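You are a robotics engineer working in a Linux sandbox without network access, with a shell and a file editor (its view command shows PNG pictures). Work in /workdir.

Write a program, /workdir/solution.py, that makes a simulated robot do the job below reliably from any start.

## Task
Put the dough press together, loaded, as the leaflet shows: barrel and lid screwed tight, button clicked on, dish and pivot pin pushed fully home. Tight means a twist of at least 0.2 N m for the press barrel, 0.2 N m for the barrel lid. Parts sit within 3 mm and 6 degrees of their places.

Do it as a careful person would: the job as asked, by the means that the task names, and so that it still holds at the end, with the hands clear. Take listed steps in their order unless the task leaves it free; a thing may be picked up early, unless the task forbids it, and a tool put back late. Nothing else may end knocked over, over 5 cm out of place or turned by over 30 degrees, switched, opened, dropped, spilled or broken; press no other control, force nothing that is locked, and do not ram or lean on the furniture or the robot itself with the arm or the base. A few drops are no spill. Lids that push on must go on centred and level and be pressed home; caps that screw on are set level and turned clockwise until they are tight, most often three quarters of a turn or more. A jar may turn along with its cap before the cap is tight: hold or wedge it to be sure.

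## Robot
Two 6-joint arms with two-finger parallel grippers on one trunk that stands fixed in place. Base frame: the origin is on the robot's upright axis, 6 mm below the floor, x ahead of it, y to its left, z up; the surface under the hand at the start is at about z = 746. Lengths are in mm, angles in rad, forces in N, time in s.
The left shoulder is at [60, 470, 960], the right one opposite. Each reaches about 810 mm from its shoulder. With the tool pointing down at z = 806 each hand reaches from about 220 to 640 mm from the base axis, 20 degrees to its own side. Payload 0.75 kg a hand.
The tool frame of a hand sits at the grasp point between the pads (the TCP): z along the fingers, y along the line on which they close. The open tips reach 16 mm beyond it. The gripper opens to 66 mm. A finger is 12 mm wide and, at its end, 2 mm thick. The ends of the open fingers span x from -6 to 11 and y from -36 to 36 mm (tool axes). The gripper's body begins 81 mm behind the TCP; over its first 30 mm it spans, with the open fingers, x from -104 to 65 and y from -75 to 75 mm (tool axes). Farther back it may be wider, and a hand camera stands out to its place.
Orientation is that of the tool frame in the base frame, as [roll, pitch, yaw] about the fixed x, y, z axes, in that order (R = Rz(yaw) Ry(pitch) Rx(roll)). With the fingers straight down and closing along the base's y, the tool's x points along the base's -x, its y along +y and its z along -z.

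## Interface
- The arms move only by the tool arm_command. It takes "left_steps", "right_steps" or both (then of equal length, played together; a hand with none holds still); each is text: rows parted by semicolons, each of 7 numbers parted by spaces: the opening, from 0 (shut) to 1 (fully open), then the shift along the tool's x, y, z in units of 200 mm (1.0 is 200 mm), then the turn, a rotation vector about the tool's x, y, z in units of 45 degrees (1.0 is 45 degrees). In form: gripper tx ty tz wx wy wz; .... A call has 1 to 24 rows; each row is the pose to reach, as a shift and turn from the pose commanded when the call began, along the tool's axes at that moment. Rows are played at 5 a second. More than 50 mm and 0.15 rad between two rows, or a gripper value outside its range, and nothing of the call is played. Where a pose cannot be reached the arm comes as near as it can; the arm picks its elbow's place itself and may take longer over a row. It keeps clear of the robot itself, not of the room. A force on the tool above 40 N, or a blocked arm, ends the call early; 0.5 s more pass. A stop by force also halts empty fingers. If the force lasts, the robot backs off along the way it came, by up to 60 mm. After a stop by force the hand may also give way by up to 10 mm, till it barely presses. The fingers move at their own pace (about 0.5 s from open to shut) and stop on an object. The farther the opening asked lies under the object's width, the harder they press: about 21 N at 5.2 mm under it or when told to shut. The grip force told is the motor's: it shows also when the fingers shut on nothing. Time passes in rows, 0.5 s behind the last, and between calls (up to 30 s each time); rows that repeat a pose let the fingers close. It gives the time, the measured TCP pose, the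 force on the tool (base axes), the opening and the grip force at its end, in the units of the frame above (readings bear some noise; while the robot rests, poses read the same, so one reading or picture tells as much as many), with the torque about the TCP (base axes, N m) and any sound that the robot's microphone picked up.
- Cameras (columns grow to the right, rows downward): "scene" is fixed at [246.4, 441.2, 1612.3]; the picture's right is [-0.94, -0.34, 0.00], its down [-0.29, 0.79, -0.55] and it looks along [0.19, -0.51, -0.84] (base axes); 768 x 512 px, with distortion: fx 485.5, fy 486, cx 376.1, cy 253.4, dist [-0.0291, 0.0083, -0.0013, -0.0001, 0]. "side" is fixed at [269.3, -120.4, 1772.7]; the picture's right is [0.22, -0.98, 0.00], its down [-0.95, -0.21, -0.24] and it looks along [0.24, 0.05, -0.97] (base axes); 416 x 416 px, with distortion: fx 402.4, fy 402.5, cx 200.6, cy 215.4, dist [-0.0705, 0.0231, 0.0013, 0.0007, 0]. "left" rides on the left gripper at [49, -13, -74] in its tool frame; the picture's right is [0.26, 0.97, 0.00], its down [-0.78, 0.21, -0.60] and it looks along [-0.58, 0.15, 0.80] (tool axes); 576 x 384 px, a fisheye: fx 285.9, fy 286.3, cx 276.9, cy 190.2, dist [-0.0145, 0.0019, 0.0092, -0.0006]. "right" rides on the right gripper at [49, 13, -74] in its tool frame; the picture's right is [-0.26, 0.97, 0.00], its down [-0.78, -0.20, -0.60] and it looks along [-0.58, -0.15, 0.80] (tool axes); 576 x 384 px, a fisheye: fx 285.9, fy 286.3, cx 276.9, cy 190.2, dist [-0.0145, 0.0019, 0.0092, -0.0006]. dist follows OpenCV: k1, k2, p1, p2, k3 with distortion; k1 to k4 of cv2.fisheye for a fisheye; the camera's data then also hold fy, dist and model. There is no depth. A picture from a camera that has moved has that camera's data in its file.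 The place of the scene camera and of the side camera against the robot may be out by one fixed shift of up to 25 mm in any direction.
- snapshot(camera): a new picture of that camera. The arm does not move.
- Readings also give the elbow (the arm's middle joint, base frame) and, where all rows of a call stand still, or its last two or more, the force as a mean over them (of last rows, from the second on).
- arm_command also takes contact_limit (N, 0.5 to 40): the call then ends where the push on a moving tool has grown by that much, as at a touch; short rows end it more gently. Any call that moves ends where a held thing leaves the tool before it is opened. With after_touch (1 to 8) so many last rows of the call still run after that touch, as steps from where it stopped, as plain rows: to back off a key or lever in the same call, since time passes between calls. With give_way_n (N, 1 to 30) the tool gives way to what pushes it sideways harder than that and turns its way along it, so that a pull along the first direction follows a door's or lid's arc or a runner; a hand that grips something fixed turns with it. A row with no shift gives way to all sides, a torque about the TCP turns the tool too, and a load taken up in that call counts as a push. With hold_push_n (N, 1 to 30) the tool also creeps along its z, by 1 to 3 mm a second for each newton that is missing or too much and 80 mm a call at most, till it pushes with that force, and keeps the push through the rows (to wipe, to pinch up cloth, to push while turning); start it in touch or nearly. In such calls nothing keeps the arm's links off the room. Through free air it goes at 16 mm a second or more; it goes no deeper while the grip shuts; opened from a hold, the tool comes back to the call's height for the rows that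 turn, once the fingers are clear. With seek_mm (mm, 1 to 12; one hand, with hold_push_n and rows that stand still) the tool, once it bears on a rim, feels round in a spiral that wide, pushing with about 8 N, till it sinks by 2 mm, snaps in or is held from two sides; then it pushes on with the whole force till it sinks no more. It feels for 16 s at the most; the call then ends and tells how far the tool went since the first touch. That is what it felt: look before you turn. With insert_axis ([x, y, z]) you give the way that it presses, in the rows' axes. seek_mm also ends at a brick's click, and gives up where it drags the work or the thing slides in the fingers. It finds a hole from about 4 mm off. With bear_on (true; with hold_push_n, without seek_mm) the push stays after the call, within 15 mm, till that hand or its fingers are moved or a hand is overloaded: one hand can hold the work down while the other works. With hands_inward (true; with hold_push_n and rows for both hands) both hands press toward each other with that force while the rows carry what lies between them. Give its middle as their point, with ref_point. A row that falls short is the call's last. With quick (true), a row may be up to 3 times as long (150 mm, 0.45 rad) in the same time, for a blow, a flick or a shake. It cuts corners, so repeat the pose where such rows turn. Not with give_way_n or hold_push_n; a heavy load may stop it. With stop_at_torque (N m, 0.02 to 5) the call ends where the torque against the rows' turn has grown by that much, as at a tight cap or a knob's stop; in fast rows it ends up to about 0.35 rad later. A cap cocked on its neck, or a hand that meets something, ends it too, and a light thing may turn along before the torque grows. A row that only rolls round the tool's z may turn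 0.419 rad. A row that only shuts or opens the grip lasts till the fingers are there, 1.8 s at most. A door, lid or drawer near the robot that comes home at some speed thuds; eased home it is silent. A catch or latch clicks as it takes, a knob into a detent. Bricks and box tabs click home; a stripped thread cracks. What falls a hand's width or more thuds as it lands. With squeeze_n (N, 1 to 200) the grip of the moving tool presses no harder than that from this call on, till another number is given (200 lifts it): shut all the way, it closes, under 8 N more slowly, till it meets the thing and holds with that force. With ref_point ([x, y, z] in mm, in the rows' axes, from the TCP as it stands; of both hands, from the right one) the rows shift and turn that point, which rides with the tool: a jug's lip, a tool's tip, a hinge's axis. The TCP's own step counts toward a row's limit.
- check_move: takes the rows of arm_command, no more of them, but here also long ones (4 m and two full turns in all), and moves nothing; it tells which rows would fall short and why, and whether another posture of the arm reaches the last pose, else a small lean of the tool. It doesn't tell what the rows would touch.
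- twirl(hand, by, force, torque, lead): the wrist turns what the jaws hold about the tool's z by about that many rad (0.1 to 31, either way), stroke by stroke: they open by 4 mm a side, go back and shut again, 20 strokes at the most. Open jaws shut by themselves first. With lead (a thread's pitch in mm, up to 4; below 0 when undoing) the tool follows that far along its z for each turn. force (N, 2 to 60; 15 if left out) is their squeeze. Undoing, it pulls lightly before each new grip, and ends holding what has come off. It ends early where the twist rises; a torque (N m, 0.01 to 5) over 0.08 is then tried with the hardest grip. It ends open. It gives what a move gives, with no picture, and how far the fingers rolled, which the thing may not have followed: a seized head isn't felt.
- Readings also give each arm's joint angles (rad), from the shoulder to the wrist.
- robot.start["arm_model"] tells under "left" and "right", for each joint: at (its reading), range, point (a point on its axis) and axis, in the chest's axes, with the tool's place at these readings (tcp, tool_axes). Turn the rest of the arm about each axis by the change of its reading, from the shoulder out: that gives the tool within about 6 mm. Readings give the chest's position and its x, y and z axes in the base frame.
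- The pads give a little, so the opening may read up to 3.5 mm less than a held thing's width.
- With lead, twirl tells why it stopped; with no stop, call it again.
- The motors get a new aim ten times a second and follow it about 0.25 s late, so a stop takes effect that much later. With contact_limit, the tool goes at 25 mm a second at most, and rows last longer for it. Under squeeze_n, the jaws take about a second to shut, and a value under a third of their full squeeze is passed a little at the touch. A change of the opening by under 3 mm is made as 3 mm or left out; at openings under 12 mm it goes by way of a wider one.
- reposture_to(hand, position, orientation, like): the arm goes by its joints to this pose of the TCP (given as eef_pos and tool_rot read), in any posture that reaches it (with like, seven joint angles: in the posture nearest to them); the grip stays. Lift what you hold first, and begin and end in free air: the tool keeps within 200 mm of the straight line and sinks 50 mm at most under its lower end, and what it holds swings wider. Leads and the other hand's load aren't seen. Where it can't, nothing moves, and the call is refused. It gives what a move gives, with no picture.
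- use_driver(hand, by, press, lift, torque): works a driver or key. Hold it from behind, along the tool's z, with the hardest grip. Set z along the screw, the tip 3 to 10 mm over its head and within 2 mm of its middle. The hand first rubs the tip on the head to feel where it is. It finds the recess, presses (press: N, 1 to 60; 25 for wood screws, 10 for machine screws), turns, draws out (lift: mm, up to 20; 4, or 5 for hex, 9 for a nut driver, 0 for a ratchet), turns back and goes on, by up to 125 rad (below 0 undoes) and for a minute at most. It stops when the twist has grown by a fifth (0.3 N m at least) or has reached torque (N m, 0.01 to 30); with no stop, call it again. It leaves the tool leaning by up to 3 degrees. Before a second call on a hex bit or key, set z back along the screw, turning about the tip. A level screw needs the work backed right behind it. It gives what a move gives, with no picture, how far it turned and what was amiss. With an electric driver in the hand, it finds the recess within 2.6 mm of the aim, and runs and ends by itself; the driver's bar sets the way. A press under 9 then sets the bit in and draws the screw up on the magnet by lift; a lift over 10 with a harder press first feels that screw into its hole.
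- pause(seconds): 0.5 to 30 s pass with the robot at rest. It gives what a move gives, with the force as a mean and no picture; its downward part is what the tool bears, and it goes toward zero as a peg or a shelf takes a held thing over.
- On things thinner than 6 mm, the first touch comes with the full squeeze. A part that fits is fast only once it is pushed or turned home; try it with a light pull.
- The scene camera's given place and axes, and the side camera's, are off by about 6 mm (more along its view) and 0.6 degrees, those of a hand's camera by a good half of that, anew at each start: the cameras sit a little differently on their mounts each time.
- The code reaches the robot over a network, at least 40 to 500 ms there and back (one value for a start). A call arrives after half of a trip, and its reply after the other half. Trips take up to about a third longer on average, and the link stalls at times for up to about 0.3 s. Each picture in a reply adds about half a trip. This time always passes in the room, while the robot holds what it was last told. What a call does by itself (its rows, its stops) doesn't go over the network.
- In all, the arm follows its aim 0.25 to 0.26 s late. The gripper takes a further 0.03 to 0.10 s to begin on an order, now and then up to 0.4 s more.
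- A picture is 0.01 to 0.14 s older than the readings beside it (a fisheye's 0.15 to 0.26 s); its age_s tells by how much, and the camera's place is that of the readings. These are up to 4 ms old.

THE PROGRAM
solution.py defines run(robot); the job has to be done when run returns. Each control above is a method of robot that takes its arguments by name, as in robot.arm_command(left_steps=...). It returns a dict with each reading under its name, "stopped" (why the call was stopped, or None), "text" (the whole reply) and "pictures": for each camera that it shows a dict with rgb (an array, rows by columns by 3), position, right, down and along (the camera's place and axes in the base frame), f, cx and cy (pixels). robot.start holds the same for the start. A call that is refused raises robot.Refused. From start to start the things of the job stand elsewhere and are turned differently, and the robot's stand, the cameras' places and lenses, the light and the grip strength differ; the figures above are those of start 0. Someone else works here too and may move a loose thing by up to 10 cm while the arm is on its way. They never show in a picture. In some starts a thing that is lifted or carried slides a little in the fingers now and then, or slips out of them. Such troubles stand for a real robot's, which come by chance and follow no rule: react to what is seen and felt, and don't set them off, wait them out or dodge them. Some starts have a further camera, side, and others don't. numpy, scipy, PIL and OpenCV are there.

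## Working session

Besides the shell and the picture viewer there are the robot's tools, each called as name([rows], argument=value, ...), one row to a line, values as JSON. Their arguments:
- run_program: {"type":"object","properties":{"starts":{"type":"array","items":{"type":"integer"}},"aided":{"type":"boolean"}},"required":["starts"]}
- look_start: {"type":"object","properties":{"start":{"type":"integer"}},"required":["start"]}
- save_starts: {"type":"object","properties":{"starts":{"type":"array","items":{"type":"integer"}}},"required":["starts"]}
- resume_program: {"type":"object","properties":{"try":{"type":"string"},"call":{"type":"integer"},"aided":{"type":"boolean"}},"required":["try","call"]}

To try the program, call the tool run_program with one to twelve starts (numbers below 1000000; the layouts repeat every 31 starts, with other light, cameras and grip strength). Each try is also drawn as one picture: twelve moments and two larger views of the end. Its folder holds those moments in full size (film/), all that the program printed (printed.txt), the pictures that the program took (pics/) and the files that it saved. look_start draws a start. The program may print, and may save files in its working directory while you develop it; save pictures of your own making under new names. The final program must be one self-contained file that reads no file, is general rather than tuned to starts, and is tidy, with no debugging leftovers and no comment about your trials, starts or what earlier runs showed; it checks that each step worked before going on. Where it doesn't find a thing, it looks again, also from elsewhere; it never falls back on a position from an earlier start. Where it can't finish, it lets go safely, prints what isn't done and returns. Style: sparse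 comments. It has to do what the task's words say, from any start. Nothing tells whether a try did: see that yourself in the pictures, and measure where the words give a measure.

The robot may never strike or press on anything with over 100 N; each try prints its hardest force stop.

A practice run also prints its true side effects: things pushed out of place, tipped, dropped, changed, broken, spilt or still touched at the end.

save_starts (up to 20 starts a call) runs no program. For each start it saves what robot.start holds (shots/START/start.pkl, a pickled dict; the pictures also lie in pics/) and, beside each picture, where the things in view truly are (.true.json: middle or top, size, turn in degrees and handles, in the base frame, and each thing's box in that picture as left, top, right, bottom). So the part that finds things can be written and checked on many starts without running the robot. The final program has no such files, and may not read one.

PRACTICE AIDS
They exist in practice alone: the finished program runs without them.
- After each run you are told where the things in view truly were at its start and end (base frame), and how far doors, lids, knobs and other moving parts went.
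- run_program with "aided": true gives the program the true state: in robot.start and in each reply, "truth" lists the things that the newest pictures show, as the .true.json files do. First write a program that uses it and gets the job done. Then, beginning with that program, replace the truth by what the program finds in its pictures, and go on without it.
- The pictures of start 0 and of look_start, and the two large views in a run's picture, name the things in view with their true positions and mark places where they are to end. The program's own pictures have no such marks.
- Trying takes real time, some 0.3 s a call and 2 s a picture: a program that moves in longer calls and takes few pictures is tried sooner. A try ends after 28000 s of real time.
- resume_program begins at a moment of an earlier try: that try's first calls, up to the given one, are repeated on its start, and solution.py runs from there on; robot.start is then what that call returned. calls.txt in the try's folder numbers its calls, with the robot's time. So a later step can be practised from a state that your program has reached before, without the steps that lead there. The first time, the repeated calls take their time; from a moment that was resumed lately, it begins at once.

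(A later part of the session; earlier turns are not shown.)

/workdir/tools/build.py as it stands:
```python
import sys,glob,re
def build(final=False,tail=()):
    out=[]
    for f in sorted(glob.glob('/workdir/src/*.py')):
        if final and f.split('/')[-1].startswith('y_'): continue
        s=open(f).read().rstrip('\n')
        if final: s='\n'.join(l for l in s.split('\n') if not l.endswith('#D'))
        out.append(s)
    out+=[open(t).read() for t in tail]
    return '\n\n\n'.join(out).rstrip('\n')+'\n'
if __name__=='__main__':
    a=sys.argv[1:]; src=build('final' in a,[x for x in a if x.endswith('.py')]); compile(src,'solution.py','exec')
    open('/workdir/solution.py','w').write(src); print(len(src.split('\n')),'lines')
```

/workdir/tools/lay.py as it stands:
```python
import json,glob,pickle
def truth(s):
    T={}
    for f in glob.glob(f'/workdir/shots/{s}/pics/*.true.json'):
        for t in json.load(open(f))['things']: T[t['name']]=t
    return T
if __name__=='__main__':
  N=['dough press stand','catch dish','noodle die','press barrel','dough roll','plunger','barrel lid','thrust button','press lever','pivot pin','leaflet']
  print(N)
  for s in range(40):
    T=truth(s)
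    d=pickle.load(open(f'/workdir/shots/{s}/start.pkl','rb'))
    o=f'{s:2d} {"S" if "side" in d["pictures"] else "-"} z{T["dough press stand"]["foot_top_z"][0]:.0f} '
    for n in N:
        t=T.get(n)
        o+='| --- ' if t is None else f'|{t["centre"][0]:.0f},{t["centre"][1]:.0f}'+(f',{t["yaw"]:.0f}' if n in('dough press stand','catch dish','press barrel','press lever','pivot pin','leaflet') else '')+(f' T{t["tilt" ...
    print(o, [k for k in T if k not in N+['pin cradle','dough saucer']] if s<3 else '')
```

```bash
cd /workdir && cat src/e_arm.py src/c_hand.py
```

```text
# ---------------------------------------------------------------- one arm

LOWEST = np.array([-3, -1.75, .36, -3, -1.78, -3])
HIGHEST = np.array([3, 1.218, 3, 3, 2.14, 3])
FLANGE = shift(199.7) @ ry(np.pi / 2)
# Rough masses along the arm: the link that carries each, its place there, its weight in N.
WEIGHTS = ((1, (30, 0, 150), 8), (2, (150, 0, 0), 9), (3, (0, 0, 0), 3), (5, (75, 0, 8), 8))
AT_PADS = [(5, (211, 0, 0), 1)]
DEAD_BAND = np.array([2.1, 6.8, 5.8, 2.7, 2.9, 2.7])
SAG, SLACK = np.array([0, -2.53, 0, -13, -7, 0]), np.array([0, -1.8, -5.9, 0, 0, 0])
GIVE = np.array([5.7, 3.7, 3, 12, 12, 0])


def aimed(point, azimuth, tilt, roll=0.):
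    """A tool pose that points down, then leans by tilt to point along the azimuth."""
    return frame(rz(azimuth) @ ry(np.pi - tilt) @ rz(roll), point)


class Arm:
    """Joint vectors are in the motors' terms; poses are true ones, as far as calibrated."""

    def __init__(self, robot, side):
        self.robot, self.side, self.sign = robot, side, 1 if side == 'right' else -1
        self.shoulder = np.array([60, -470. * self.sign, 960])
        self.errors = np.zeros(16)
        self.held = self.hold = self.grasp = self.haven = self.seat = None
        self.opening, self.burden, self.heard, self.stops = OPEN, 0, '', []
        self.take(robot.start)
        self.order = self.aim = self.q
        self.sense, self.bias, self.free, self.adrift = np.zeros(6), np.zeros((2, 6)), True, True
        self.picture = Picture(robot.start['pictures'][side])
        self.mount = inv(self.links(self.q)[-1]) @ self.picture.pose

    def links(self, q):
        chain = [frame(rz(q[0]), self.shoulder)]
        for step in (ry(q[1]), frame(ry(q[2] - np.pi / 2), (59.55, 0, 300)), frame(rx(q[3]), (300, 0, 0)),
                     ry(q[4]), rx(q[5]), FLANGE):
            chain.append(chain[-1] @ step)
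        return chain

    def loads(self, q, weights=WEIGHTS, pull=-UP):
        """The torque of the weights on each joint in N m."""
        chain, (x, y, z), torque = np.array(self.links(q)), pull, np.zeros(6)
        across = chain[range(6), :3, (2, 1, 1, 0, 1, 0)] @ np.array([(0, z, -y), (-z, 0, x), (y, -x, 0)])
        for link, spot, weight in weights:
            torque[:link + 1] += weight / 1000 * ((place(chain[link], spot) - chain[:link + 1, :3, 3]) * across[:link + 1]).sum(1)
        return torque

    def bend(self, q, errors):
        return .01 * (errors[:6] + np.r_[0, errors[6:10], 0] * self.loads(q))

    def tool(self, q=None, errors=None):
        q, errors = self.q if q is None else q, self.errors if errors is None else errors
        return self.links(q + self.bend(q, errors))[-1] @ twist(errors[10:] * TWIST_UNITS)

    def camera(self, q=None):
        return self.tool(q) @ self.mount

    def inverse(self, poses, flip=1):
        """Joint angles for poses of the ideal arm, elbow up; not numbers beyond its reach."""
        wrist = poses[..., :3, 3] - 199.7 * poses[..., :3, 2] - self.shoulder
        x, y, z = wrist[..., 0], wrist[..., 1], wrist[..., 2]
        upper, offset = np.hypot(59.55, 300), np.arctan2(59.55, 300)
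        cosine = (x * x + y * y + z * z - upper ** 2 - 300 ** 2) / (600 * upper)
        elbow, waist = np.arccos(np.where(abs(cosine) < 1, cosine, np.nan)), np.arctan2(y, x)
        pitch = np.arctan2(np.hypot(x, y), z) - np.arctan2(300 * np.sin(elbow), upper + 300 * cosine) - offset
        M = flip * ry(np.pi / 2 - pitch - elbow - offset) @ rz(-waist) @ poses @ ry(-np.pi / 2)
        return np.stack([waist, pitch, elbow + offset, np.arctan2(M[..., 1, 0], -M[..., 2, 0]),
                         flip * np.arccos(np.clip(flip * M[..., 0, 0], -1, 1)), np.arctan2(M[..., 0, 1], M[..., 0, 2])], -1)

    def solve(self, pose):
        """Joint angles that bring the true tool to the pose; None where that cannot be."""
        q = self.inverse(pose @ inv(twist(self.errors[10:] * TWIST_UNITS)))
        q = q - self.bend(q - .01 * self.errors[:6], self.errors)
        return q if ((q > LOWEST) & (q < HIGHEST)).all() and q[4] > .2 else None

    def reach(self, pose):
        q = self.solve(pose)
        if q is None:
            raise Trouble(f'a pose is beyond the {self.side} arm')
        return q

    def stuck_at(self, tools):
        """How often the arm was stopped near each tool pose."""
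        return sum(norm((tools - stop) * [2, 2, 2, 1 / 80], axis=(-2, -1)) < 1 for stop in self.stops)

    def bearing(self, point):
        return np.arctan2(point[1] - self.shoulder[1], point[0] - self.shoulder[0])

    def take(self, reply):
        def reading(name):
            return np.array(reply[f'{self.side}_{name}'], float)

        q = np.delete(reading('joint angles'), 2) * [self.sign, 1, 1, self.sign, 1, self.sign]
        finer = self.inverse(frame(Rotation.from_euler('xyz', reading('tool_rot')).as_matrix(), reading('eef_pos')), np.sign(q[4]))
        self.q = finer if abs(finer - q).max() < .003 else q
        self.width, self.torque = float(reading('gripper_width')), -reading('moment') @ self.links(q)[-1][:3, 2]
        self.heard += reply.get('heard') or ''
        self.force = reading('contact_force')
        self.moment = reading('moment')  #D
        self.reply = reply  #D

    def restart(self, q):
        """Goes to the joint angles by an absolute order, on which the relative rows then build."""
        pose = self.links(q)[-1]
        like = np.insert(q * [self.sign, 1, 1, self.sign, 1, self.sign], 2, 0)
        self.take(self.robot.reposture_to(hand=self.side, position=pose[:3, 3].tolist(), like=like.tolist(),
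                                          orientation=Rotation.from_matrix(pose[:3, :3]).as_euler('xyz').tolist()))
        self.order, self.aim, self.sense, self.free, self.adrift = q, self.q, np.zeros(6), True, False

    def recover(self):
        """A stop leaves the standing order unknown; this sets it anew."""
        if self.adrift:
            self.restart(self.q + self.lag(self.q, np.zeros(6)))

    def send(self, orders, **options):
        """Plays joint orders as rows, adding rows in between where they lie too far apart."""
        rows, last = [], self.order
        for order in orders:
            for count in itertools.count(1):
                poses = [self.links(q)[-1] for q in np.linspace(last, order, count + 1)]
                steps = np.array([untwist(inv(a) @ b) for a, b in zip(poses, poses[1:])])
                if norm(steps[:, :3], axis=1).max() < 47 and norm(steps[:, 3:], axis=1).max() < .145:
                    break
            rows += zip(np.linspace(last, order, count + 1)[1:], poses[1:])
            last = order
        for start in range(0, len(rows), 24):
            part, origin = rows[start:start + 24], inv(self.links(self.order)[-1])
            table = [np.r_[self.opening / OPEN, untwist(origin @ pose) / np.repeat([200, np.pi / 4], 3)] for _, pose in part]
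            text = ';'.join(' '.join(f'{value:.6f}' for value in row) for row in table)
            before = self.q  #D
            reply = self.robot.arm_command(**{self.side + '_steps': text}, **options)
            self.take(reply)
            self.order = part[-1][0]
            LOG.append(('move', self.side, before, np.array([o for o, _ in part]), self.q, {k: v for k, v in reply.items() if k != 'pictures'}))  #D
            if reply['stopped'] or 'out of reach' in reply['text']:
                note('STOP', sound(reply))  #D
                for arm in (self, self.partner):
                    arm.take(reply)
                    arm.order, arm.aim, arm.free, arm.adrift = arm.q, arm.q, True, True
                if not reply['stopped'] or 'force' in reply['stopped']:
                    self.stops.append(self.tool())
                raise Stopped(f'the {self.side} arm stopped: {reply["stopped"] or "out of reach"}')

    def lag(self, q, sense):
        """How far each joint stays behind its order, for the sense in which it last moved."""
        loads, extra = self.loads(q), self.burden * self.loads(q, AT_PADS)
        band = DEAD_BAND + [0, 1.41 * abs(loads[1] + extra[1]), 0, 0, 0, 0]
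        learnt = (self.bias[0] * (1 - sense) + self.bias[1] * (1 + sense)) / 2
        return (band * sense + SAG * loads - GIVE * extra + SLACK) / 1000 + learnt

    def follow(self, path, learn=0., push=0 * UP, **options):
        """Runs through joint vectors, leading each joint by its lag and for a push in N; in free air it learns from what is left."""
        orders, last = [], self.q if self.free else self.aim
        for q in path:
            moves = abs(q - last) > np.array([.6, 2, 1.5, 1.5, 1.5, 2]) / 1000
            self.sense = np.where(moves, np.sign(q - last), self.sense)
            last = np.where(moves, q, last)
            orders.append(np.minimum(q + self.lag(q, self.sense) + GIVE * self.loads(q, AT_PADS, push) / 1000, HIGHEST))
        self.aim, self.free = path[-1], learn > 0
        self.send(orders + orders[-1:], **options)
        share = np.array([self.sense <= 0, self.sense >= 0]) * .7 + .3
        self.bias = np.clip(self.bias + learn * share * np.clip(self.aim - self.q, -.01, .01), -.02, .02)

    def line(self, start, end, pace):
        """Joint vectors along a straight line, pace mm apart; None where it leaves the reach."""
        length = max(norm(end[:3, 3] - start[:3, 3]), 100 * norm(untwist(inv(start) @ end)[3:]))
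        path = [self.solve(between(start, end, t)) for t in np.linspace(0, 1, 2 + int(length / pace))[1:]]
        return None if any(q is None for q in path) or abs(np.diff([self.aim] + path, axis=0)).max() > 1 else path

    def glide(self, pose, pace=8, learn=0., push=0 * UP):
        """Goes straight to the pose, and tells by how much the tool misses it."""
        path = self.line(self.tool(self.q if self.free else self.aim), pose, pace)
        if path is None:
            raise Trouble(f'a pose is beyond the {self.side} arm')
        self.follow(path, learn, push)
        miss = self.tool()[:3, 3] - pose[:3, 3]
        note('glide', self.side, pose[:3, 3], 'miss', miss, deg(untwist(self.tool() @ inv(pose))[3:]), 'F', self.force, self.moment, 'w', self.width, sound(self.reply))  #D
        return miss

    def jab(self, by, rows):
        """Darts by the shift for so many rows, and back."""
        self.follow([self.reach(moved(self.tool(self.aim), by))] * rows + [self.aim])

    def settle(self, pose, pace=4):
        """Glides to a pose in free air, and corrects what is left."""
        for _ in range(3):
            if norm(self.glide(pose, pace, .6)) < 1.8:
                break

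    def grip(self, opening, squeeze=200):
        self.opening = opening
        self.send([self.order] * (3 if opening else 5 if squeeze > 30 else 12), squeeze_n=squeeze)
        note('grip', self.side, opening, self.width, self.reply[self.side + '_finger_force'], sound(self.reply))  #D

    def relax(self):
        """Takes back whatever the arm pushes or pulls with."""
        self.aim, self.free, self.burden = self.q, True, 0
        self.send([self.q + self.lag(self.q, self.sense * .6)])
# ---------------------------------------------------------------- the hand

# Cross-sections of a finger in the tool frame: z, x from, x to, y from, y to (y beyond its pad).
FINGER = np.array([(16, -1.1, 8.3, 0, 2.5), (-25, -15.7, 17, 3.8, 19.7), (-54, -27, 27, 7, 28), (-81, -27, 27, 7, 30)])
FINGER_EDGES = [((-1.8, .06, 14), (-23.9, 6.1, -48), (-1, 0, 0)), ((.8, -.13, 16), (6.4, -.13, 16), (0, 0, 1)),
                ((7.51, 4.67, -28), (10.04, 6.13, -41.5), (-1, 0, 0)), ((11.6, 6.47, -44.3), (17.9, 7.4, -51.1), (-1, 0, 0)),
                ((4, 7.52, -55.44), (16, 7.52, -55.44), (0, 0, 1)), ((9.17, 3.74, 13), (16.92, 19.66, -25), (1, 1, 0))]
PALM = [((-25, 30), (-75, 75), (-105, -81)), ((-110, -25), (-25, 25), (-145, -81)),
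        ((30, 65), (-28, 28), (-100, -70)), ((-33, 33), (-30, 30), (-220, -105))]
OPEN = 66.
PAD = shift(3.6, 0, 11)


def finger_sections(opening, side, heights):
    x0, x1, y0, y1 = (np.interp(-np.array(heights), -FINGER[:, 0], FINGER[:, i]) for i in range(1, 5))
    return np.concatenate([np.c_[x, side * (y + opening / 2), heights] for x in (x0, (x0 + x1) / 2, x1) for y in (y0, y1)])


def finger_edges(opening):
    return [Wire('dark', *((np.array(ends) + [0, opening / 2, 0]) * [1, side, 1]), np.array(away) * [1, side, 1])
            for *ends, away in FINGER_EDGES for side in (-1, 1)]


@functools.lru_cache(64)
def finger_solids(opening):
    return [Hull(finger_sections(opening, side, (16, -25, -54, -68))) for side in (-1, 1)]


def box_points(ends, pitch=20):
    grid = np.array(list(itertools.product(*(np.linspace(a, b, 2 + int((b - a) / pitch)) for a, b in ends))))
    return grid[((grid == grid.min(0)) | (grid == grid.max(0))).any(1)]


PALM_POINTS = np.concatenate([box_points(ends) for ends in PALM])


@functools.lru_cache(64)
def finger_points(opening, tips=True):
    heights = (16, 8, 0, -10, -22, -36, -52, -66)[0 if tips else 3:]
    return np.concatenate([finger_sections(opening, side, heights) for side in (-1, 1)])
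```

```bash
cd /workdir && cat dev/doughs.py; python3 dev/doughs.py '074*,070*' 2>&1 | tail -30; ls runs/074_start141
```

```text
import sys,re; sys.path.insert(0,'/workdir/tools')
from L import *
for d in sorted(sum((glob.glob('/workdir/runs/'+g) for g in sys.argv[1].split(',')),[])):
    run=d.split('/')[-1]; rows=[]; held=[]
    for l in log(run):
        if l[0]!='move': continue
        r=l[5]; T={t['name']:t for t in r.get('truth',[])}
        if 'dough roll' in T and 'dough press stand' in T and 'press barrel' in T:
            S=true_poses(T)[STAND]; t=T['dough roll']; p=place(inv(S),t['centre']); p[:2]-=place(inv(S),T['press barrel']['centre'])[:2]
            if norm(p[:2])<8 and p[2]<150: (rows if p[2]<104 else held).append([*p,t['tilt']])
    if rows: R=np.array(rows); print(run[-3:].strip('t'),'%.1f>%.1f>%.1f t%d'%(norm(held[-1][:2]),norm(R[:3,:2].mean(0)),norm(R[-40:,:2].mean(0)),R[-1,3]),end=' | ')
print(t)
127 1.4>2.2>2.4 t0 | 130 1.4>1.4>2.2 t0 | 131 1.4>1.4>1.3 t0 | 132 1.4>3.0>2.8 t0 | 133 1.4>2.2>2.2 t0 | 135 0.0>0.0>0.3 t0 | 136 1.0>3.2>3.0 t0 | 137 1.0>2.2>2.1 t0 | 138 1.0>1.0>0.5 t0 | 139 1.4>2.2>1.4 t0 | 140 3.2>3.0>2.9 t0 | 141 2.2>3.2>2.4 t0 | 142 1.4>1.4>2.0 t0 | 143 1.0>1.0>1.0 t0 | 144 2.8>1.4>2.0 t0 | 145 0.0>1.4>1.4 t0 | 146 1.0>3.2>3.2 t0 | 147 2.2>2.2>3.0 t0 | 148 1.4>0.0>0.0 t0 | 149 1.0>3.2>2.3 t0 | 150 0.0>3.2>3.2 t0 | 151 2.2>2.2>2.5 t0 | 152 1.4>1.4>2.3 t0 | {'name': 'dough roll', 'centre': [429.0, 116.0, 841.0], 'size': [44.0, 43.0, 40.0], 'yaw': -136.0, 'tilt': 0, 'foot_top_z': [820.0, 861.0]}
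calls.txt
cp_152_place_stand.pkl
cp_185_slide_dish_in.pkl
cp_207_seat_die.pkl
cp_381_screw_barrel_on.pkl
cp_408_load_dough.pkl
cp_435_insert_plunger.pkl
cp_552_screw_lid_on.pkl
cp_591_click_button_on.pkl
cp_639_lay_lever_in.pkl
cp_683_push_pin_home.pkl
cp_686_check_dish.pkl
film
film.png
log.pkl
out.txt
pics
printed.txt
solution.py
```

```bash
cd /workdir && cat src/g_parts.py src/i_sight.py src/y_debug.py
```

```text
# ---------------------------------------------------------------- the things

def pinches(point, azimuths, tilts, depth=0):
    """Grasps with the pads at the point, or depth mm past it, as the tool's poses in the part's frame."""
    return [aimed(point, rad(azimuth), rad(tilt)) @ shift(z=depth) @ inv(PAD) for azimuth in azimuths for tilt in tilts]


class Thing:
    """rests are its poses on the table, the usual one first; twins are the turns that leave it the same.

    It can be lifted by its grasps, and slid by its drags.
    """

    def __init__(self, name, shape, rests=(np.eye(4),), twins=(np.eye(4),), width=0., grasps=(), drags=(), squeeze=200, weight=0):
        self.name, self.shape, self.rests, self.twins, self.weight = name, shape, rests, twins, weight
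        self.width, self.grasps, self.drags, self.squeeze, self.opening = width, grasps, drags, squeeze, min(OPEN, width + 18)
        eyes = np.array([(1, 1, 1), (-1, -1, 1), (1, -1, -1), (-1, 1, -1)]) * 900.
        points = np.concatenate([edge[0] for solid in shape for eye in eyes for edge in solid.edges(eye, 12)])
        self.points = points[np.unique((points / 4).round(), axis=0, return_index=True)[1]]
        self.middle = (points.min(0) + points.max(0)) / 2
        self.radius = norm(points - self.middle, axis=1).max()

    def gap(self, pose, points, limit=60.):
        local = (points - pose[:3, 3]) @ pose[:3, :3]
        local = local[norm(local - self.middle, axis=1) < self.radius + limit]
        return min(limit, *(solid.gap(local).min() for solid in self.shape)) if len(local) else limit

    def fills(self, width):
        return -(10 if self.squeeze < 10 else 5) < width - self.width < 4

    def spins_at(self, pose):
        return self.twins is SPINS and abs(pose[2, 2]) > .9


FLIP = rx(np.pi)
SPINS = rz(rad(np.arange(0, 360, 15)))
TILTS = (0, 12, 22, 32, 42, 50, -15, -30)

# The stand's origin lies on the table under the ring, with the column towards +x.
PIVOT = shift(72.3, 0, 193.5)
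STAND = Thing('stand', [
    Box('red', (-60, 105), (-75, 65), (3.7, 13), 1), Box('red', (56.8, 89.8), (-12.95, 12.95), (13, 175.4), 1),
    Box('red', (58.5, 90.1), (7, 13.4), (175.4, 205.8)), Box('red', (58.5, 90.1), (-7, -13.4), (175.4, 205.8)),
    Box('red', (81, 91.3), (-7, 7), (175.4, 204.2)), Box('red', (30, 56.8), (-10.9, 10.9), (44.7, 61)),
    Tube('red', 32, (50.3, 61.2), 20), Tube('steel', 24.35, (61.2, 69.1), 19.75),
    Box('red', (-34, -31), (-71, 42), (13, 16.5)), Box('red', (31, 34), (-71, 42), (13, 16.5)),
    Box('red', (-31, 31), (36.8, 42.3), (13, 21.5)),
    *(Placed(Holes(3.7), PIVOT @ shift(y=-13.4 * side) @ rx(side * np.pi / 2)) for side in (-1, 1))])

DISH_RIMS = [Rim('white', (27.6, 56.6), 7.9, 17, 1, 0), Rim('white', (24.9, 53.9), 5.2, 17, -1, 0),
             Rim('grey', (26.3, 55.3), 6.9, 1, 1, -1)]
DISH = Thing('dish', DISH_RIMS + [Hull(np.concatenate([edge[0] for rim in DISH_RIMS[::2] for edge in rim.edges(None, 6)]))],
             twins=SPINS[::12], width=55, grasps=pinches((0, -40, 11), (90, 270), (0, 12, 22, 32, -15, -30)),
             drags=[shift(z=11 + abs(roll) / 5) @ ry(rad(roll)) @ grasp for roll in (-7, 7, -13, 13) for y in (-44, 0)
                    for grasp in pinches((0, y, 0), (90, 270), TILTS[:4])])
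DIE = Thing('die', [Tube('grey', 23.8, (3.8, 14.4), bevel=.6), Tube('grey', 19, (0, 3.8)),
                    Placed(Holes(1.15, np.concatenate([circle(max(1, 6 * i), 5.75 * i) for i in range(4)])), shift(z=14.4))],
            twins=SPINS, width=47.6, grasps=pinches((0, 0, 12), [0], TILTS), weight=.7)
BARREL_GRASPS = pinches((0, 0, 9), [0], (-35, -45, -55, -65, 35, 45, 55), 12)
BARREL = Thing('barrel', [Tube('gold', 28.45, (-38, 38), 25.1, .5)],
               [shift(z=28.7) @ ry(np.pi / 2), shift(z=38), shift(z=38) @ FLIP], SPINS, 57,
               BARREL_GRASPS + [FLIP @ grasp for grasp in BARREL_GRASPS],
               [end @ rz(rad(roll)) @ grasp for end, roll, z in itertools.product((np.eye(4), FLIP), (0, 5, 10), (-29, 0, 29))
                for grasp in pinches((0, 0, z), [0], range(-140, -30, 10), -3.5)], weight=3.7)
DOUGH = Thing('dough', [Tube('green', 21.7, (4.5, 36.2)), Tube('green', 17.6, (40, 40.2)), Tube('green', 17.6, (0, .2))],
              twins=SPINS, width=43.4, grasps=pinches((0, 0, 33), [0], TILTS), squeeze=4)
PLUNGER = Thing('plunger', [Tube('white', 24.7, (0, 7.2), bevel=.6), Tube('grey', 6, (7.2, 57), bevel=1.5)],
                twins=SPINS, width=12, grasps=pinches((0, 0, 36), [0], TILTS))
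LID = Thing('lid', [Tube('gold', 28.8, (5.2, 19), 6.6, 1), Tube('gold', 24, (0, 5.2), 6.6)],
            twins=SPINS, width=57.2, grasps=pinches((0, 0, 14), [0], TILTS), weight=2)
BUTTON = Thing('button', [Tube('black', 13.85, (0, 16.3), bevel=.8)],
               twins=SPINS, width=27.7, grasps=pinches((0, 0, 10), [0], TILTS))
LEVER_HOLE = shift(88.2)
LEVER = Thing('lever', [Box('red', (-24.2, 96.2), (-6.1, 6.1), (-7.85, 7.85), .6), Ball('black', 13.95, (-81.5, 0, 0)),
                        Placed(Tube('grey', 5.5, (-69, -24.2)), ry(np.pi / 2)),
                        *(Placed(Holes(3.45), LEVER_HOLE @ shift(y=-6.1 * side) @ rx(side * np.pi / 2)) for side in (-1, 1))],
              [shift(z=11) @ ry(rad(2.2))], width=12.2, grasps=pinches((12, 0, 1), (0, 180), TILTS + (-42,)),
              drags=[rx(rad(roll)) @ grasp for roll in (0, -13, 13, -24, 24) for x in (-15, 50, 86)
                     for grasp in pinches((x, 0, 2 + abs(roll) / 6), (0, 180), TILTS[:6])], weight=2.3)
PIN = Thing('pin', placed([Tube('black', 9.75, (-25.5, -8.4), bevel=.8), Tube('grey', 3, (-8.4, 25.6), bevel=1)], ry(np.pi / 2)),
            [shift(z=9.75)], rx(rad([0, -12, 12, -24, 24])), 19.5, pinches((-17, 0, 0), (0, 180), TILTS))
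CRADLE = Thing('cradle', [Box('wood', (-32.4, 27.8), (-25.2, 25.2), (0, 3)),
                          *(Box('wood', (7.9, 21.7), (3.4 * side, 25.2 * side), (3, 15.4)) for side in (-1, 1))])
IN_CRADLE, ON_SAUCER = shift(z=14.4), shift(z=5)
SAUCER = Thing('saucer', [Tube('white', 45, (9, 13), 36), Tube('white', 36, (0, 5))])
LEAFLET = Thing('leaflet', [Placed(Box('white', (0, 3), (-210, 210), (0, 280)), ry(rad(20)))])
LANE = Thing('dish lane', [Box('none', (-30, 30), (-160, -75), (0, 20))])
COLUMN = Thing('column', STAND.shape[1:5])
FINGERS = Thing('fingers', [Tube('none', 30, (-60, -50)), Tube('none', 14, (6, 16))])
HAND = Thing('hand', [Box('none', *ends) for ends in PALM] + finger_solids(30))
# ---------------------------------------------------------------- measuring with the hand cameras

def holds_lever_flat(arm):
    return arm.held is LEVER and arm.width > LEVER.width + 1.3


class View:
    """A new picture from an arm's camera."""

    def __init__(self, bench, arm):
        self.bench, self.arm, self.q = bench, arm, arm.q
        self.picture = Picture(bench.robot.snapshot(camera=arm.side)['pictures'][arm.side])
        self.hand = [(finger_solids(arm.width), inv(arm.mount))]
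        self.fits = []  #D
        LOG.append(('snap', arm.side, CALLS[0], dict(self.picture.data), arm.q, arm.width, arm.mount, self.camera, self.fits, dict(TRUTH)))  #D

    @property
    def camera(self):
        return self.arm.camera(self.q)

    def blockers(self, without):
        arm, back = self.arm, inv(self.camera)
        held = [(arm.held.shape, inv(arm.mount) @ arm.hold)] if arm.held not in (None, *without) else []
        return self.hand + held + [(thing.shape, back @ pose) for thing, pose in self.bench.poses(without).items()]

    def find(self, shape, pose, spread, basis=np.eye(4), without=(), wide=True):
        """Fits the shape near a pose; the fit's world is where it was found."""
        guess = Guess(shape, inv(self.camera) @ pose, spread, basis, self.blockers(without))
        fit = search(self.picture, guess) if wide else Fit(self.picture, guess)
        fit.world = self.camera @ fit.pose
        self.fits.append(record(fit))  #D
        note('  fit', [t.name for t in without][:1], 'score', fit.score, 'n', fit.count, 'moved', fit.world[:3, 3] - pose[:3, 3], deg(untwist(fit.world @ inv(pose))[3:]))  #D
        return fit

    def find_press(self, spread):
        """Fits the stand together with what is fitted to it."""
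        return self.find(self.bench.press, self.bench.stand, spread, shift(20, 0, 60), [STAND, *{BARREL, LID} & set(self.bench.fitted)])

    def find_held(self, play=.05):
        """Measures how the held thing sits in the fingers; it is taken to have slid only where that fits clearly better."""
        arm, shape, blockers = self.arm, self.arm.held.shape, self.blockers([self.arm.held])
        if arm.held is DOUGH:
            shape = placed(shape, np.diag([1, arm.width / DOUGH.width, 1, 1]))
        if holds_lever_flat(arm):
            shape = placed(shape, rx(np.pi / 2))
        fit = Fit(self.picture, Guess(shape, inv(arm.mount) @ arm.hold, [.05] * 6, inv(arm.hold) @ PAD, blockers))
        slides = [(sunk, (6, .05, 6, .05, 12, .1)) for sunk in ((0, 14, 28) if arm.held is BARREL else [0])]
        for sunk, spread in [(0, (2.5, play, 2.5, play, 1, 1))] + slides:
            hold = moved(arm.mount @ fit.pose, -sunk * arm.tool()[2, :3])
            other = search(self.picture, Guess(shape, inv(arm.mount) @ hold, spread, inv(hold) @ PAD, blockers))
            MERITS.append((fit.merit, other.merit))  #D
            if other.merit > fit.merit + .04 and other.score > spread[0] / 10:
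                fit = other
        change = untwist(inv(PAD) @ arm.mount @ fit.pose @ inv(arm.hold) @ PAD)  #D
        note('  held', arm.held.name, 'score', fit.score, fit.merit, 'n', fit.count, 'moved', change[:3], deg(change[3:]))  #D
        self.fits.append(record(fit))  #D
        if fit.score > .45:
            arm.hold = arm.mount @ fit.pose


def gazing(arm, point, azimuth, tilt, distance, roll=0.):
    """A tool pose from which the camera sees the point beyond the fingertips."""
    tool = aimed((0, 0, 0), arm.bearing(point) + rad(azimuth), rad(tilt), rad(roll))
    return frame(tool, point - place(tool @ arm.mount @ rx(rad(15)), UP * distance))


def view_from(bench, arm, pose, room=20):
    """Takes a picture from the tool pose, if the arm can get there."""
    if arm.stuck_at(pose) or bench.clearance(arm, arm.solve(pose), OPEN, bench.poses(), floor=30) < room:
        return None
    arm.opening = OPEN
    try:
        bench.travel(arm, pose)
    except Blocked:
        return None
    except Stopped:
        arm.stops.append(pose)
        return None
    return View(bench, arm)


def views_of(bench, point, gazes, arms):
    for arm, gaze in itertools.product(arms, gazes):
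        view = view_from(bench, arm, gazing(arm, point, *gaze))
        if view:
            yield view


STAND_GAZES = ((0, 45, 300, 0), (35, 40, 280, 0), (-35, 40, 280, 0), (0, 15, 330, 60), (0, 20, 330, -60),
               (20, 55, 280, -40), (-20, 55, 280, 40), (0, 30, 380, 30), (0, 40, 380, -30))


def measure_stand(bench, arms, count, spread=20):
    """Looks at the stand from several sides; this also calibrates the arm. Gives up after three misses."""
    taken = []
    for view in views_of(bench, place(bench.stand, (25, 0, 70)), STAND_GAZES, arms):
        fit = view.find_press(np.array([1, 1, 1, .25, .25, .4]) * (spread if sum(taken) < 2 else 6))
        taken.append(fit.score > .55 and bench.calibration.update(view.arm, fit))
        note('  calibration', getattr(bench.calibration, 'surprise', 0.), view.arm.errors, bench.calibration.state[32:])  #D
        if sum(taken) == count or len(taken) - sum(taken) == 3:
            break
    return sum(taken) >= min(count, 3) and taken[-1]


def find_near(view, thing, pose, spread, wide=True):
    """Fits a thing that lies within some spreads of the pose."""
    shapes = {CRADLE: [CRADLE.shape + placed(PIN.shape, IN_CRADLE)], LEVER: [LEVER.shape, placed(LEVER.shape, rx(np.pi / 2))]}
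    turning = 25 if thing is DIE else .1 if thing.spins_at(pose) else spread * min(2, 100 / thing.radius)
    lean = 5 if thing.spins_at(pose) and pose[2, 3] > view.bench.table + 60 else .4
    fit = max((view.find(shape, pose, (spread, spread, 2, lean, lean, turning), frame(pose.T, 0), [thing] + [PIN] * (thing is CRADLE), wide)
               for shape in shapes.get(thing, [thing.shape])), key=lambda fit: fit.merit)
    fit.world = frame(rz(heading(fit.world @ inv(pose))) @ pose, fit.world[:3, 3])
    return fit
import pickle, time
LOG = []
np.set_printoptions(precision=2, suppress=True, linewidth=200)
OUT = []
MERITS = []
TRUTH = {}


def save_log():
    pictures = [l for l in LOG if l[0] == 'snap']
    for l in pictures:
        if not isinstance(l[3]['rgb'], bytes):
            l[3]['rgb'] = cv2.imencode('.jpg', l[3]['rgb'], [cv2.IMWRITE_JPEG_QUALITY, 97, cv2.IMWRITE_JPEG_SAMPLING_FACTOR, 0x111111])[1].tobytes()
    pickle.dump(LOG, open('log.pkl', 'wb'))


def sound(reply):
    return ' '.join(l for l in reply['text'].split('\n') if not l.startswith(('left', 'right', 'chest', 't:', 'stops so')))


def note(*words):
    if OUT:
        print(CALLS[0], *(f'{w:.2f}' if isinstance(w, float) else w for w in words), file=OUT[0], flush=True)


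CALLS = [0]


def where(e):
    import traceback
    return '>'.join(f.name for f in traceback.extract_tb(e.__traceback__)[1:])


class Counting:
    def __init__(self, robot):
        self.robot, self.start, self.Refused = robot, robot.start, robot.Refused
        self.keep(robot.start)
        OUT.append(open('out.txt', 'w'))

    def keep(self, reply):
        TRUTH.update({t['name']: t for t in reply.get('truth', [])})
        return reply

    def __getattr__(self, name):
        def call(**words):
            CALLS[0] += 1
            return self.keep(getattr(self.robot, name)(**words))
        return call


def record(fit):
    o = fit.outline
    good = (abs(fit.miss) < 1.2) & (fit.trust > .08) if hasattr(fit, 'miss') and len(fit.miss) == len(o.pixels) else np.zeros(len(o.pixels), bool)
    return dict(pixels=o.pixels.astype(np.float32), crease=o.kind == 'crease', good=good, pose=fit.pose, score=fit.score)


NAMES = {STAND: 'dough press stand', DISH: 'catch dish', DIE: 'noodle die', BARREL: 'press barrel', DOUGH: 'dough roll', PLUNGER: 'plunger', LID: 'barrel lid',
         BUTTON: 'thrust button', LEVER: 'press lever', PIN: 'pivot pin', CRADLE: 'pin cradle', SAUCER: 'dough saucer', LEAFLET: 'leaflet'}


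def true_poses(truth):
    z = truth['dough press stand']['foot_top_z'][0]
    out = {}
    for thing, name in NAMES.items():
        t = truth.get('pivot pin' if thing is CRADLE else name)
        if t:
            ground = shift(*t['centre'][:2], z) @ rz(rad(t['yaw']))
            extra = {STAND: shift(-22.5, 5), PIN: rz(np.pi / 2), CRADLE: rz(np.pi / 2), DOUGH: shift(z=5), LEAFLET: rz(np.pi / 2) @ shift(-96)}.get(thing, np.eye(4))
            out[thing] = ground @ extra @ (IN_CRADLE if thing is PIN else thing.rests[0])
    return out


def tell(*things):
    if 'dough press stand' in TRUTH:
        S = true_poses(TRUTH)[STAND]
        for thing in [t for t in things if NAMES[t] in TRUTH]:
            t = TRUTH[NAMES[thing]]
            if thing is STAND:
                note('TRUE stand', S[:3, 3], t['yaw'], 'tilt', t['tilt'])
            else:
                note('TRUE', thing.name, place(inv(S), t['centre']).round(1), 'yaw', round(deg(wrap(rad(t['yaw']) - heading(S)))), 'tilt', t['tilt'], np.array(t['foot_top_z']) - S[2, 3])
```

```bash
cd /workdir && ls runs/074_start146/cp* runs/074_start150/cp*; grep -n "SEEN dough" -A2 -B12 runs/074_start150/out.txt | cut -c1-220; cat tools/show.py; cat tools/L.py; cat dev/reseen.py
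```

```text
runs/074_start146/cp_236_place_stand.pkl
runs/074_start146/cp_273_slide_dish_in.pkl
runs/074_start146/cp_296_seat_die.pkl
runs/074_start146/cp_439_screw_barrel_on.pkl
runs/074_start146/cp_466_load_dough.pkl
runs/074_start146/cp_497_insert_plunger.pkl
runs/074_start146/cp_598_screw_lid_on.pkl
runs/074_start146/cp_632_click_button_on.pkl
runs/074_start146/cp_682_lay_lever_in.pkl
runs/074_start146/cp_713_push_pin_home.pkl
runs/074_start146/cp_717_check_dish.pkl
runs/074_start150/cp_207_place_stand.pkl
runs/074_start150/cp_241_slide_dish_in.pkl
runs/074_start150/cp_263_seat_die.pkl
runs/074_start150/cp_385_screw_barrel_on.pkl
runs/074_start150/cp_411_load_dough.pkl
runs/074_start150/cp_446_insert_plunger.pkl
runs/074_start150/cp_542_screw_lid_on.pkl
runs/074_start150/cp_573_click_button_on.pkl
runs/074_start150/cp_637_lay_lever_in.pkl
runs/074_start150/cp_683_push_pin_home.pkl
runs/074_start150/cp_686_check_dish.pkl
733-404 glide left [364.37  65.84 915.06] miss [ 0.32  0.31 -0.12] [0.15 0.13 0.19] F [ 1.2 -2.2  3.1] [ 0.2   0.1  -0.03] w 40.00 
734-404 feed 42.02 [0.21 0.42 0.  ] [0. 0. 0.]
735-404 TRUE dough [  0.3   0.1 142. ] yaw -32 tilt 0 [122. 162.]
736-405 glide left [364.37  65.84 910.45] miss [ 0.24  0.69 -2.22] [ 0.12 -0.06  0.19] F [ 2.4 -2.9  3.6] [ 0.13  0.21 -0.01] w 40.00 
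737-405 feed 35.31 [0.27 0.78 0.  ] [0. 0. 0.]
738-405 TRUE dough [  0.3   0.1 135. ] yaw -32 tilt 0 [115. 155.]
739-407 grip left 61.40 61.10 0.00 
740-408 glide left [364.8   66.83 973.13] miss [-0.49  0.02 -2.72] [0.23 0.18 0.27] F [ 0.3 -0.2 -4.5] [-0.18 -0.11  0.  ] w 61.10 
741-408 TRUE dough [  2.4  -2.2 100. ] yaw -38 tilt 0 [ 80. 120.]
742-409 travel left [353.63  75.3  962.35] q [-0.94  0.56  1.09  0.01  1.6  -0.06] vias 0 miss [-0.04  1.43  0.65] w 66.00 
743-410   fit ['stand'] score 0.88 n 260 moved [-0.36  1.55 -0.49] [ 0.19 -0.05  0.34]
744-410   fit ['dough'] score 0.95 n 60 moved [-2.9  -0.42  2.24] [ 0.24 -0.24 -0.  ]
745:410 SEEN dough [ 1.68 -2.51  2.25] [ 0.12  0.32 -0.  ] 0.95
746-410 TRUE dough [  2.4  -2.2 100. ] yaw -38 tilt 0 [ 80. 120.]
747-410 TRUE stand [359.04  68.28 748.  ] -115.00 tilt 0
"""show.py RUN call[,call..] [crop x0 y0 x1 y1 | auto] : snapshots with their fits -> v/m.png"""
import sys,pickle,glob,cv2,numpy as np,os
sys.path.insert(0,'/workdir/tools'); from mont import mont
def load(run): return [l for l in pickle.load(open(sorted(glob.glob(f'/workdir/runs/{run}'))[-1]+'/log.pkl','rb')) if l[0]=='snap']
def rgb(l): return cv2.imdecode(np.frombuffer(l[3]['rgb'],np.uint8),1)
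def pic(l,sc=1.,box=None,dots=True):
    im=cv2.resize((255*(rgb(l)[:,:,::-1]/255.)**.75).astype(np.uint8),None,fx=sc,fy=sc,interpolation=cv2.INTER_CUBIC)
    for f in l[8] if dots else []:
        for u,c,g in zip(f['pixels'],f['crease'],f['good']):
            cv2.circle(im,tuple(int(v) for v in (u+.5)*sc*16-8),14,((0,255,0) if not c else (255,255,0)) if g else (255,0,255),-1,cv2.LINE_AA,4)
    im=im[::-1,::-1]
    if box: b=(np.array(box)*sc).astype(int); im=im[b[1]:b[3],b[0]:b[2]]
    return im.copy()
if __name__=='__main__':
    ims,labs=[],[]; box=[int(v) for v in os.environ['BOX'].split(',')] if 'BOX' in os.environ else None
    for a in sys.argv[1:]:
        run,_,calls=a.partition(':'); S=load(run)
        if not calls: print(run,' '.join(f'{l[2]}{l[1][0]}{len(l[8])}' for l in S)); continue
        for c in calls.split(','):
            l=min(S,key=lambda l:abs(l[2]-int(c))); ims.append(pic(l,float(os.environ.get('SC',1)),box,'RAW' not in os.environ)); labs.append(f'{run[-8:]} {l[2]} {l[1]}')
    if ims: mont(ims,int(os.environ.get('COLS',min(len(ims),max(1,1500//ims[0].shape[1])))),'/workdir/v/m.png',1.,labs)
import os; os.environ['OMP_NUM_THREADS']=os.environ['OPENBLAS_NUM_THREADS']='1'
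import sys,pickle,glob,json,time; sys.path[:0]=['/workdir/tools']
import build as _b
_s=_b.build(); open('/tmp/_lib.py','w').write(_s); exec(compile(_s,'/tmp/_lib.py','exec'),globals())
from mont import mont
from lay import truth
np.set_printoptions(precision=2,suppress=True,linewidth=170)
def snaps(run): return [l for l in pickle.load(open(glob.glob(f'/workdir/runs/{run}*')[0]+'/log.pkl','rb')) if l[0]=='snap']
def rpose(r,h): return frame(Rotation.from_euler('xyz',r[h+'_tool_rot']).as_matrix(),r[h+'_eef_pos'])
def draw(pic,fits,sc=3,box=None,size=None,flip=True):
    fits=fits if isinstance(fits,list) else [fits]
    U=np.concatenate([(f.outline if hasattr(f,'outline') else f).pixels for f in fits]+[np.zeros((0,2))])
    if box is None: box=(*np.maximum(U.min(0)-10,0),*np.minimum(U.max(0)+10,pic.size)) if len(U) else (0,0,*pic.size)
    if size: sc=size/max(box[2]-box[0],box[3]-box[1])
    im=cv2.resize((255*(pic.data['rgb'][:,:,::-1]/255.)**.7).astype(np.uint8),None,fx=sc,fy=sc,interpolation=cv2.INTER_CUBIC)
    for f in fits:
        o=f.outline if hasattr(f,'outline') else f
        for j,(u,kd) in enumerate(zip(o.pixels,o.kind)):
            good=hasattr(f,'miss') and len(f.miss)==len(o.pixels) and abs(f.miss[j])<1.2 and f.trust[j]>.08
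            cv2.circle(im,tuple(int(v) for v in (u+.5)*sc*16-8),16,((0,255,0) if kd!='crease' else (255,255,0)) if good else (255,0,255),-1,cv2.LINE_AA,4)
    b=(np.array(box)*sc).astype(int); im=im[b[1]:b[3],b[0]:b[2]]
    return (im[::-1,::-1] if flip else im).copy()
def bundle(make,par,views,free,rounds=6,R=3,sig=.8,spread=(10,10,10,5,5,5),step=3.1,quiet=False):
    """views: dict(p=Picture,T=pose in cam,T0=prior,b=blockers,kw=extra args of make,g=group id sharing a pose correction)"""
    Pr=np.diag(1/(np.array(spread,float)*[1,1,1,1.75,1.75,1.75])**2); m=len(free)
    for v in views: v.setdefault('T0',v['T'])
    for it in range(rounds):
        H=np.eye(m)*.5; g=np.zeros(m); G={}; tot=[]
        for i,v in enumerate(views):
            kw=v.get('kw',{}); p,T=v['p'],v['T']; sh=make(par,**kw); S=Outline(p,sh,T,v.get('b',()),step)
            if len(S.points)<5: continue
            pos,w=S.candidates(p,R); eye=inv(T)[:3,3]
            f=lambda T,P:((p.project(place(T,P))-S.pixels)*S.normal).sum(1)
            A=np.array([(f(T@twist(d*TWIST_UNITS*1e-3),S.points)-f(T@twist(-d*TWIST_UNITS*1e-3),S.points))/2e-3 for d in np.eye(6)]).T; B=[]
            for k in free:
                P2=np.concatenate([e[0] for s in make({**par,k:par[k]+1e-4},**kw) for e in s.edges(eye,step)])
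                B.append(f(T,P2[S.keep])/1e-4 if len(P2)==len(S.keep) else np.zeros(len(A)))
            B=np.array(B).T; B[np.abs(B)>60]=0
            q=w/(1+(pos/sig)**2)**2; r=pos[np.arange(len(q)),q.argmax(1)]; q=q.max(1); tot.append(((abs(r)<1.2)&(q>.08)).mean()); q=q/sig**2
            e=G.setdefault(v.get('g',i),dict(aa=Pr.copy(),ab=0,ar=-Pr@(untwist(inv(v['T0'])@T)/TWIST_UNITS),v=[]))
            e['aa']+=A.T@(A*q[:,None]); e['ab']+=A.T@(B*q[:,None]); e['ar']+=A.T@(q*r); e['v'].append(v)
            H+=B.T@(B*q[:,None]); g+=B.T@(q*r)
        for e in G.values(): e['i']=inv(e['aa']); H-=e['ab'].T@e['i']@e['ab']; g-=e['ab'].T@e['i']@e['ar']
        d=np.linalg.solve(H,g)
        for k,x in zip(free,d): par[k]+=x
        for e in G.values():
            for v in e['v']: v['T']=v['T']@twist(e['i']@(e['ar']-e['ab']@d)*TWIST_UNITS)
    if not quiet: print('inl %.2f'%np.mean(tot),' '.join(f'{k}={par[k]:.2f}({s:.2f})' for k,s in zip(free,np.sqrt(np.diag(inv(H))))))
def log(run): return pickle.load(open(glob.glob(f'/workdir/runs/{run}')[0]+'/log.pkl','rb'))
class FakeRobot:
    def __init__(s,n): s.start=pickle.load(open(f'/workdir/shots/{n}/start.pkl','rb'))
def P(l):
    d=dict(l[3])
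    if isinstance(d['rgb'],bytes): d['rgb']=cv2.imdecode(np.frombuffer(d['rgb'],np.uint8),1)
    return Picture(d)
def shots(run): return [l for l in log(run) if l[0]=='snap']
"""reseen.py GLOBS things : replays inspect() fits with and without the same-tint rule"""
import sys,re; sys.path.insert(0,'/workdir/tools')
import L
from L import *
by={t.name:t for t in NAMES}; order=list(SEATS); _h=L.hidden
SP={DISH:(2,6,1,.5,.5,2),DIE:(1.5,1.5,2,1.5,1.5,20),BARREL:(1,1,5,1,1,.1),LID:(1,1,5,1,1,.1),PLUNGER:(1,1,8,2,2,.1),BUTTON:(1.5,1.5,3,2,2,.1),LEVER:(3,.7,2,.3,2,1),PIN:(.7,4,.7,1,.1,1)}
NEW={PIN:eval(os.environ.get('PIN','(1,6,.8,2,.1,4)'))}
R={}
for d in sorted(sum((glob.glob('/workdir/runs/'+g) for g in sys.argv[1].split(',')),[])):
    run=d.split('/')[-1]; S={l[2]:l for l in shots(run)}
    for m in re.finditer(r'(\d+) SEEN (\w+) .*\n\d+ TRUE \w+ \[(.*?)\]',open(d+'/out.txt').read()):
        t=by[m[2]]; s=S[int(m[1])]
        if t.name not in sys.argv[2] or len(s[8])<2: continue
        st=s[8][0]['pose']; seat=SEATS[t]; true=np.array(m[3].split(),float)
        bl=[(finger_solids(s[5]),inv(s[6])),(STAND.shape,st)]+[(o.shape,st@SEATS[o]) for o in order[:order.index(t)]]; row=[]
        for h,sp in ((lambda p,b,margin=-.8,tints='':_h(p,b,margin),SP[t]),(_h,NEW.get(t,SP[t]))):
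            L.hidden=h; f=search(P(s),Guess(t.shape,st@seat,sp,frame(seat.T,t.middle),bl)); row+=[*(place(inv(st)@f.pose,t.middle)-true),f.score]
        R.setdefault(t.name,[]).append(row); row=np.array(row)
        if norm(row[:3]-row[4:7])>1.2 or row[7]<.5: print(run,m[1],t.name,row)
for k,v in R.items(): print(k,len(v),np.mean(v,0),np.std(v,0))
```

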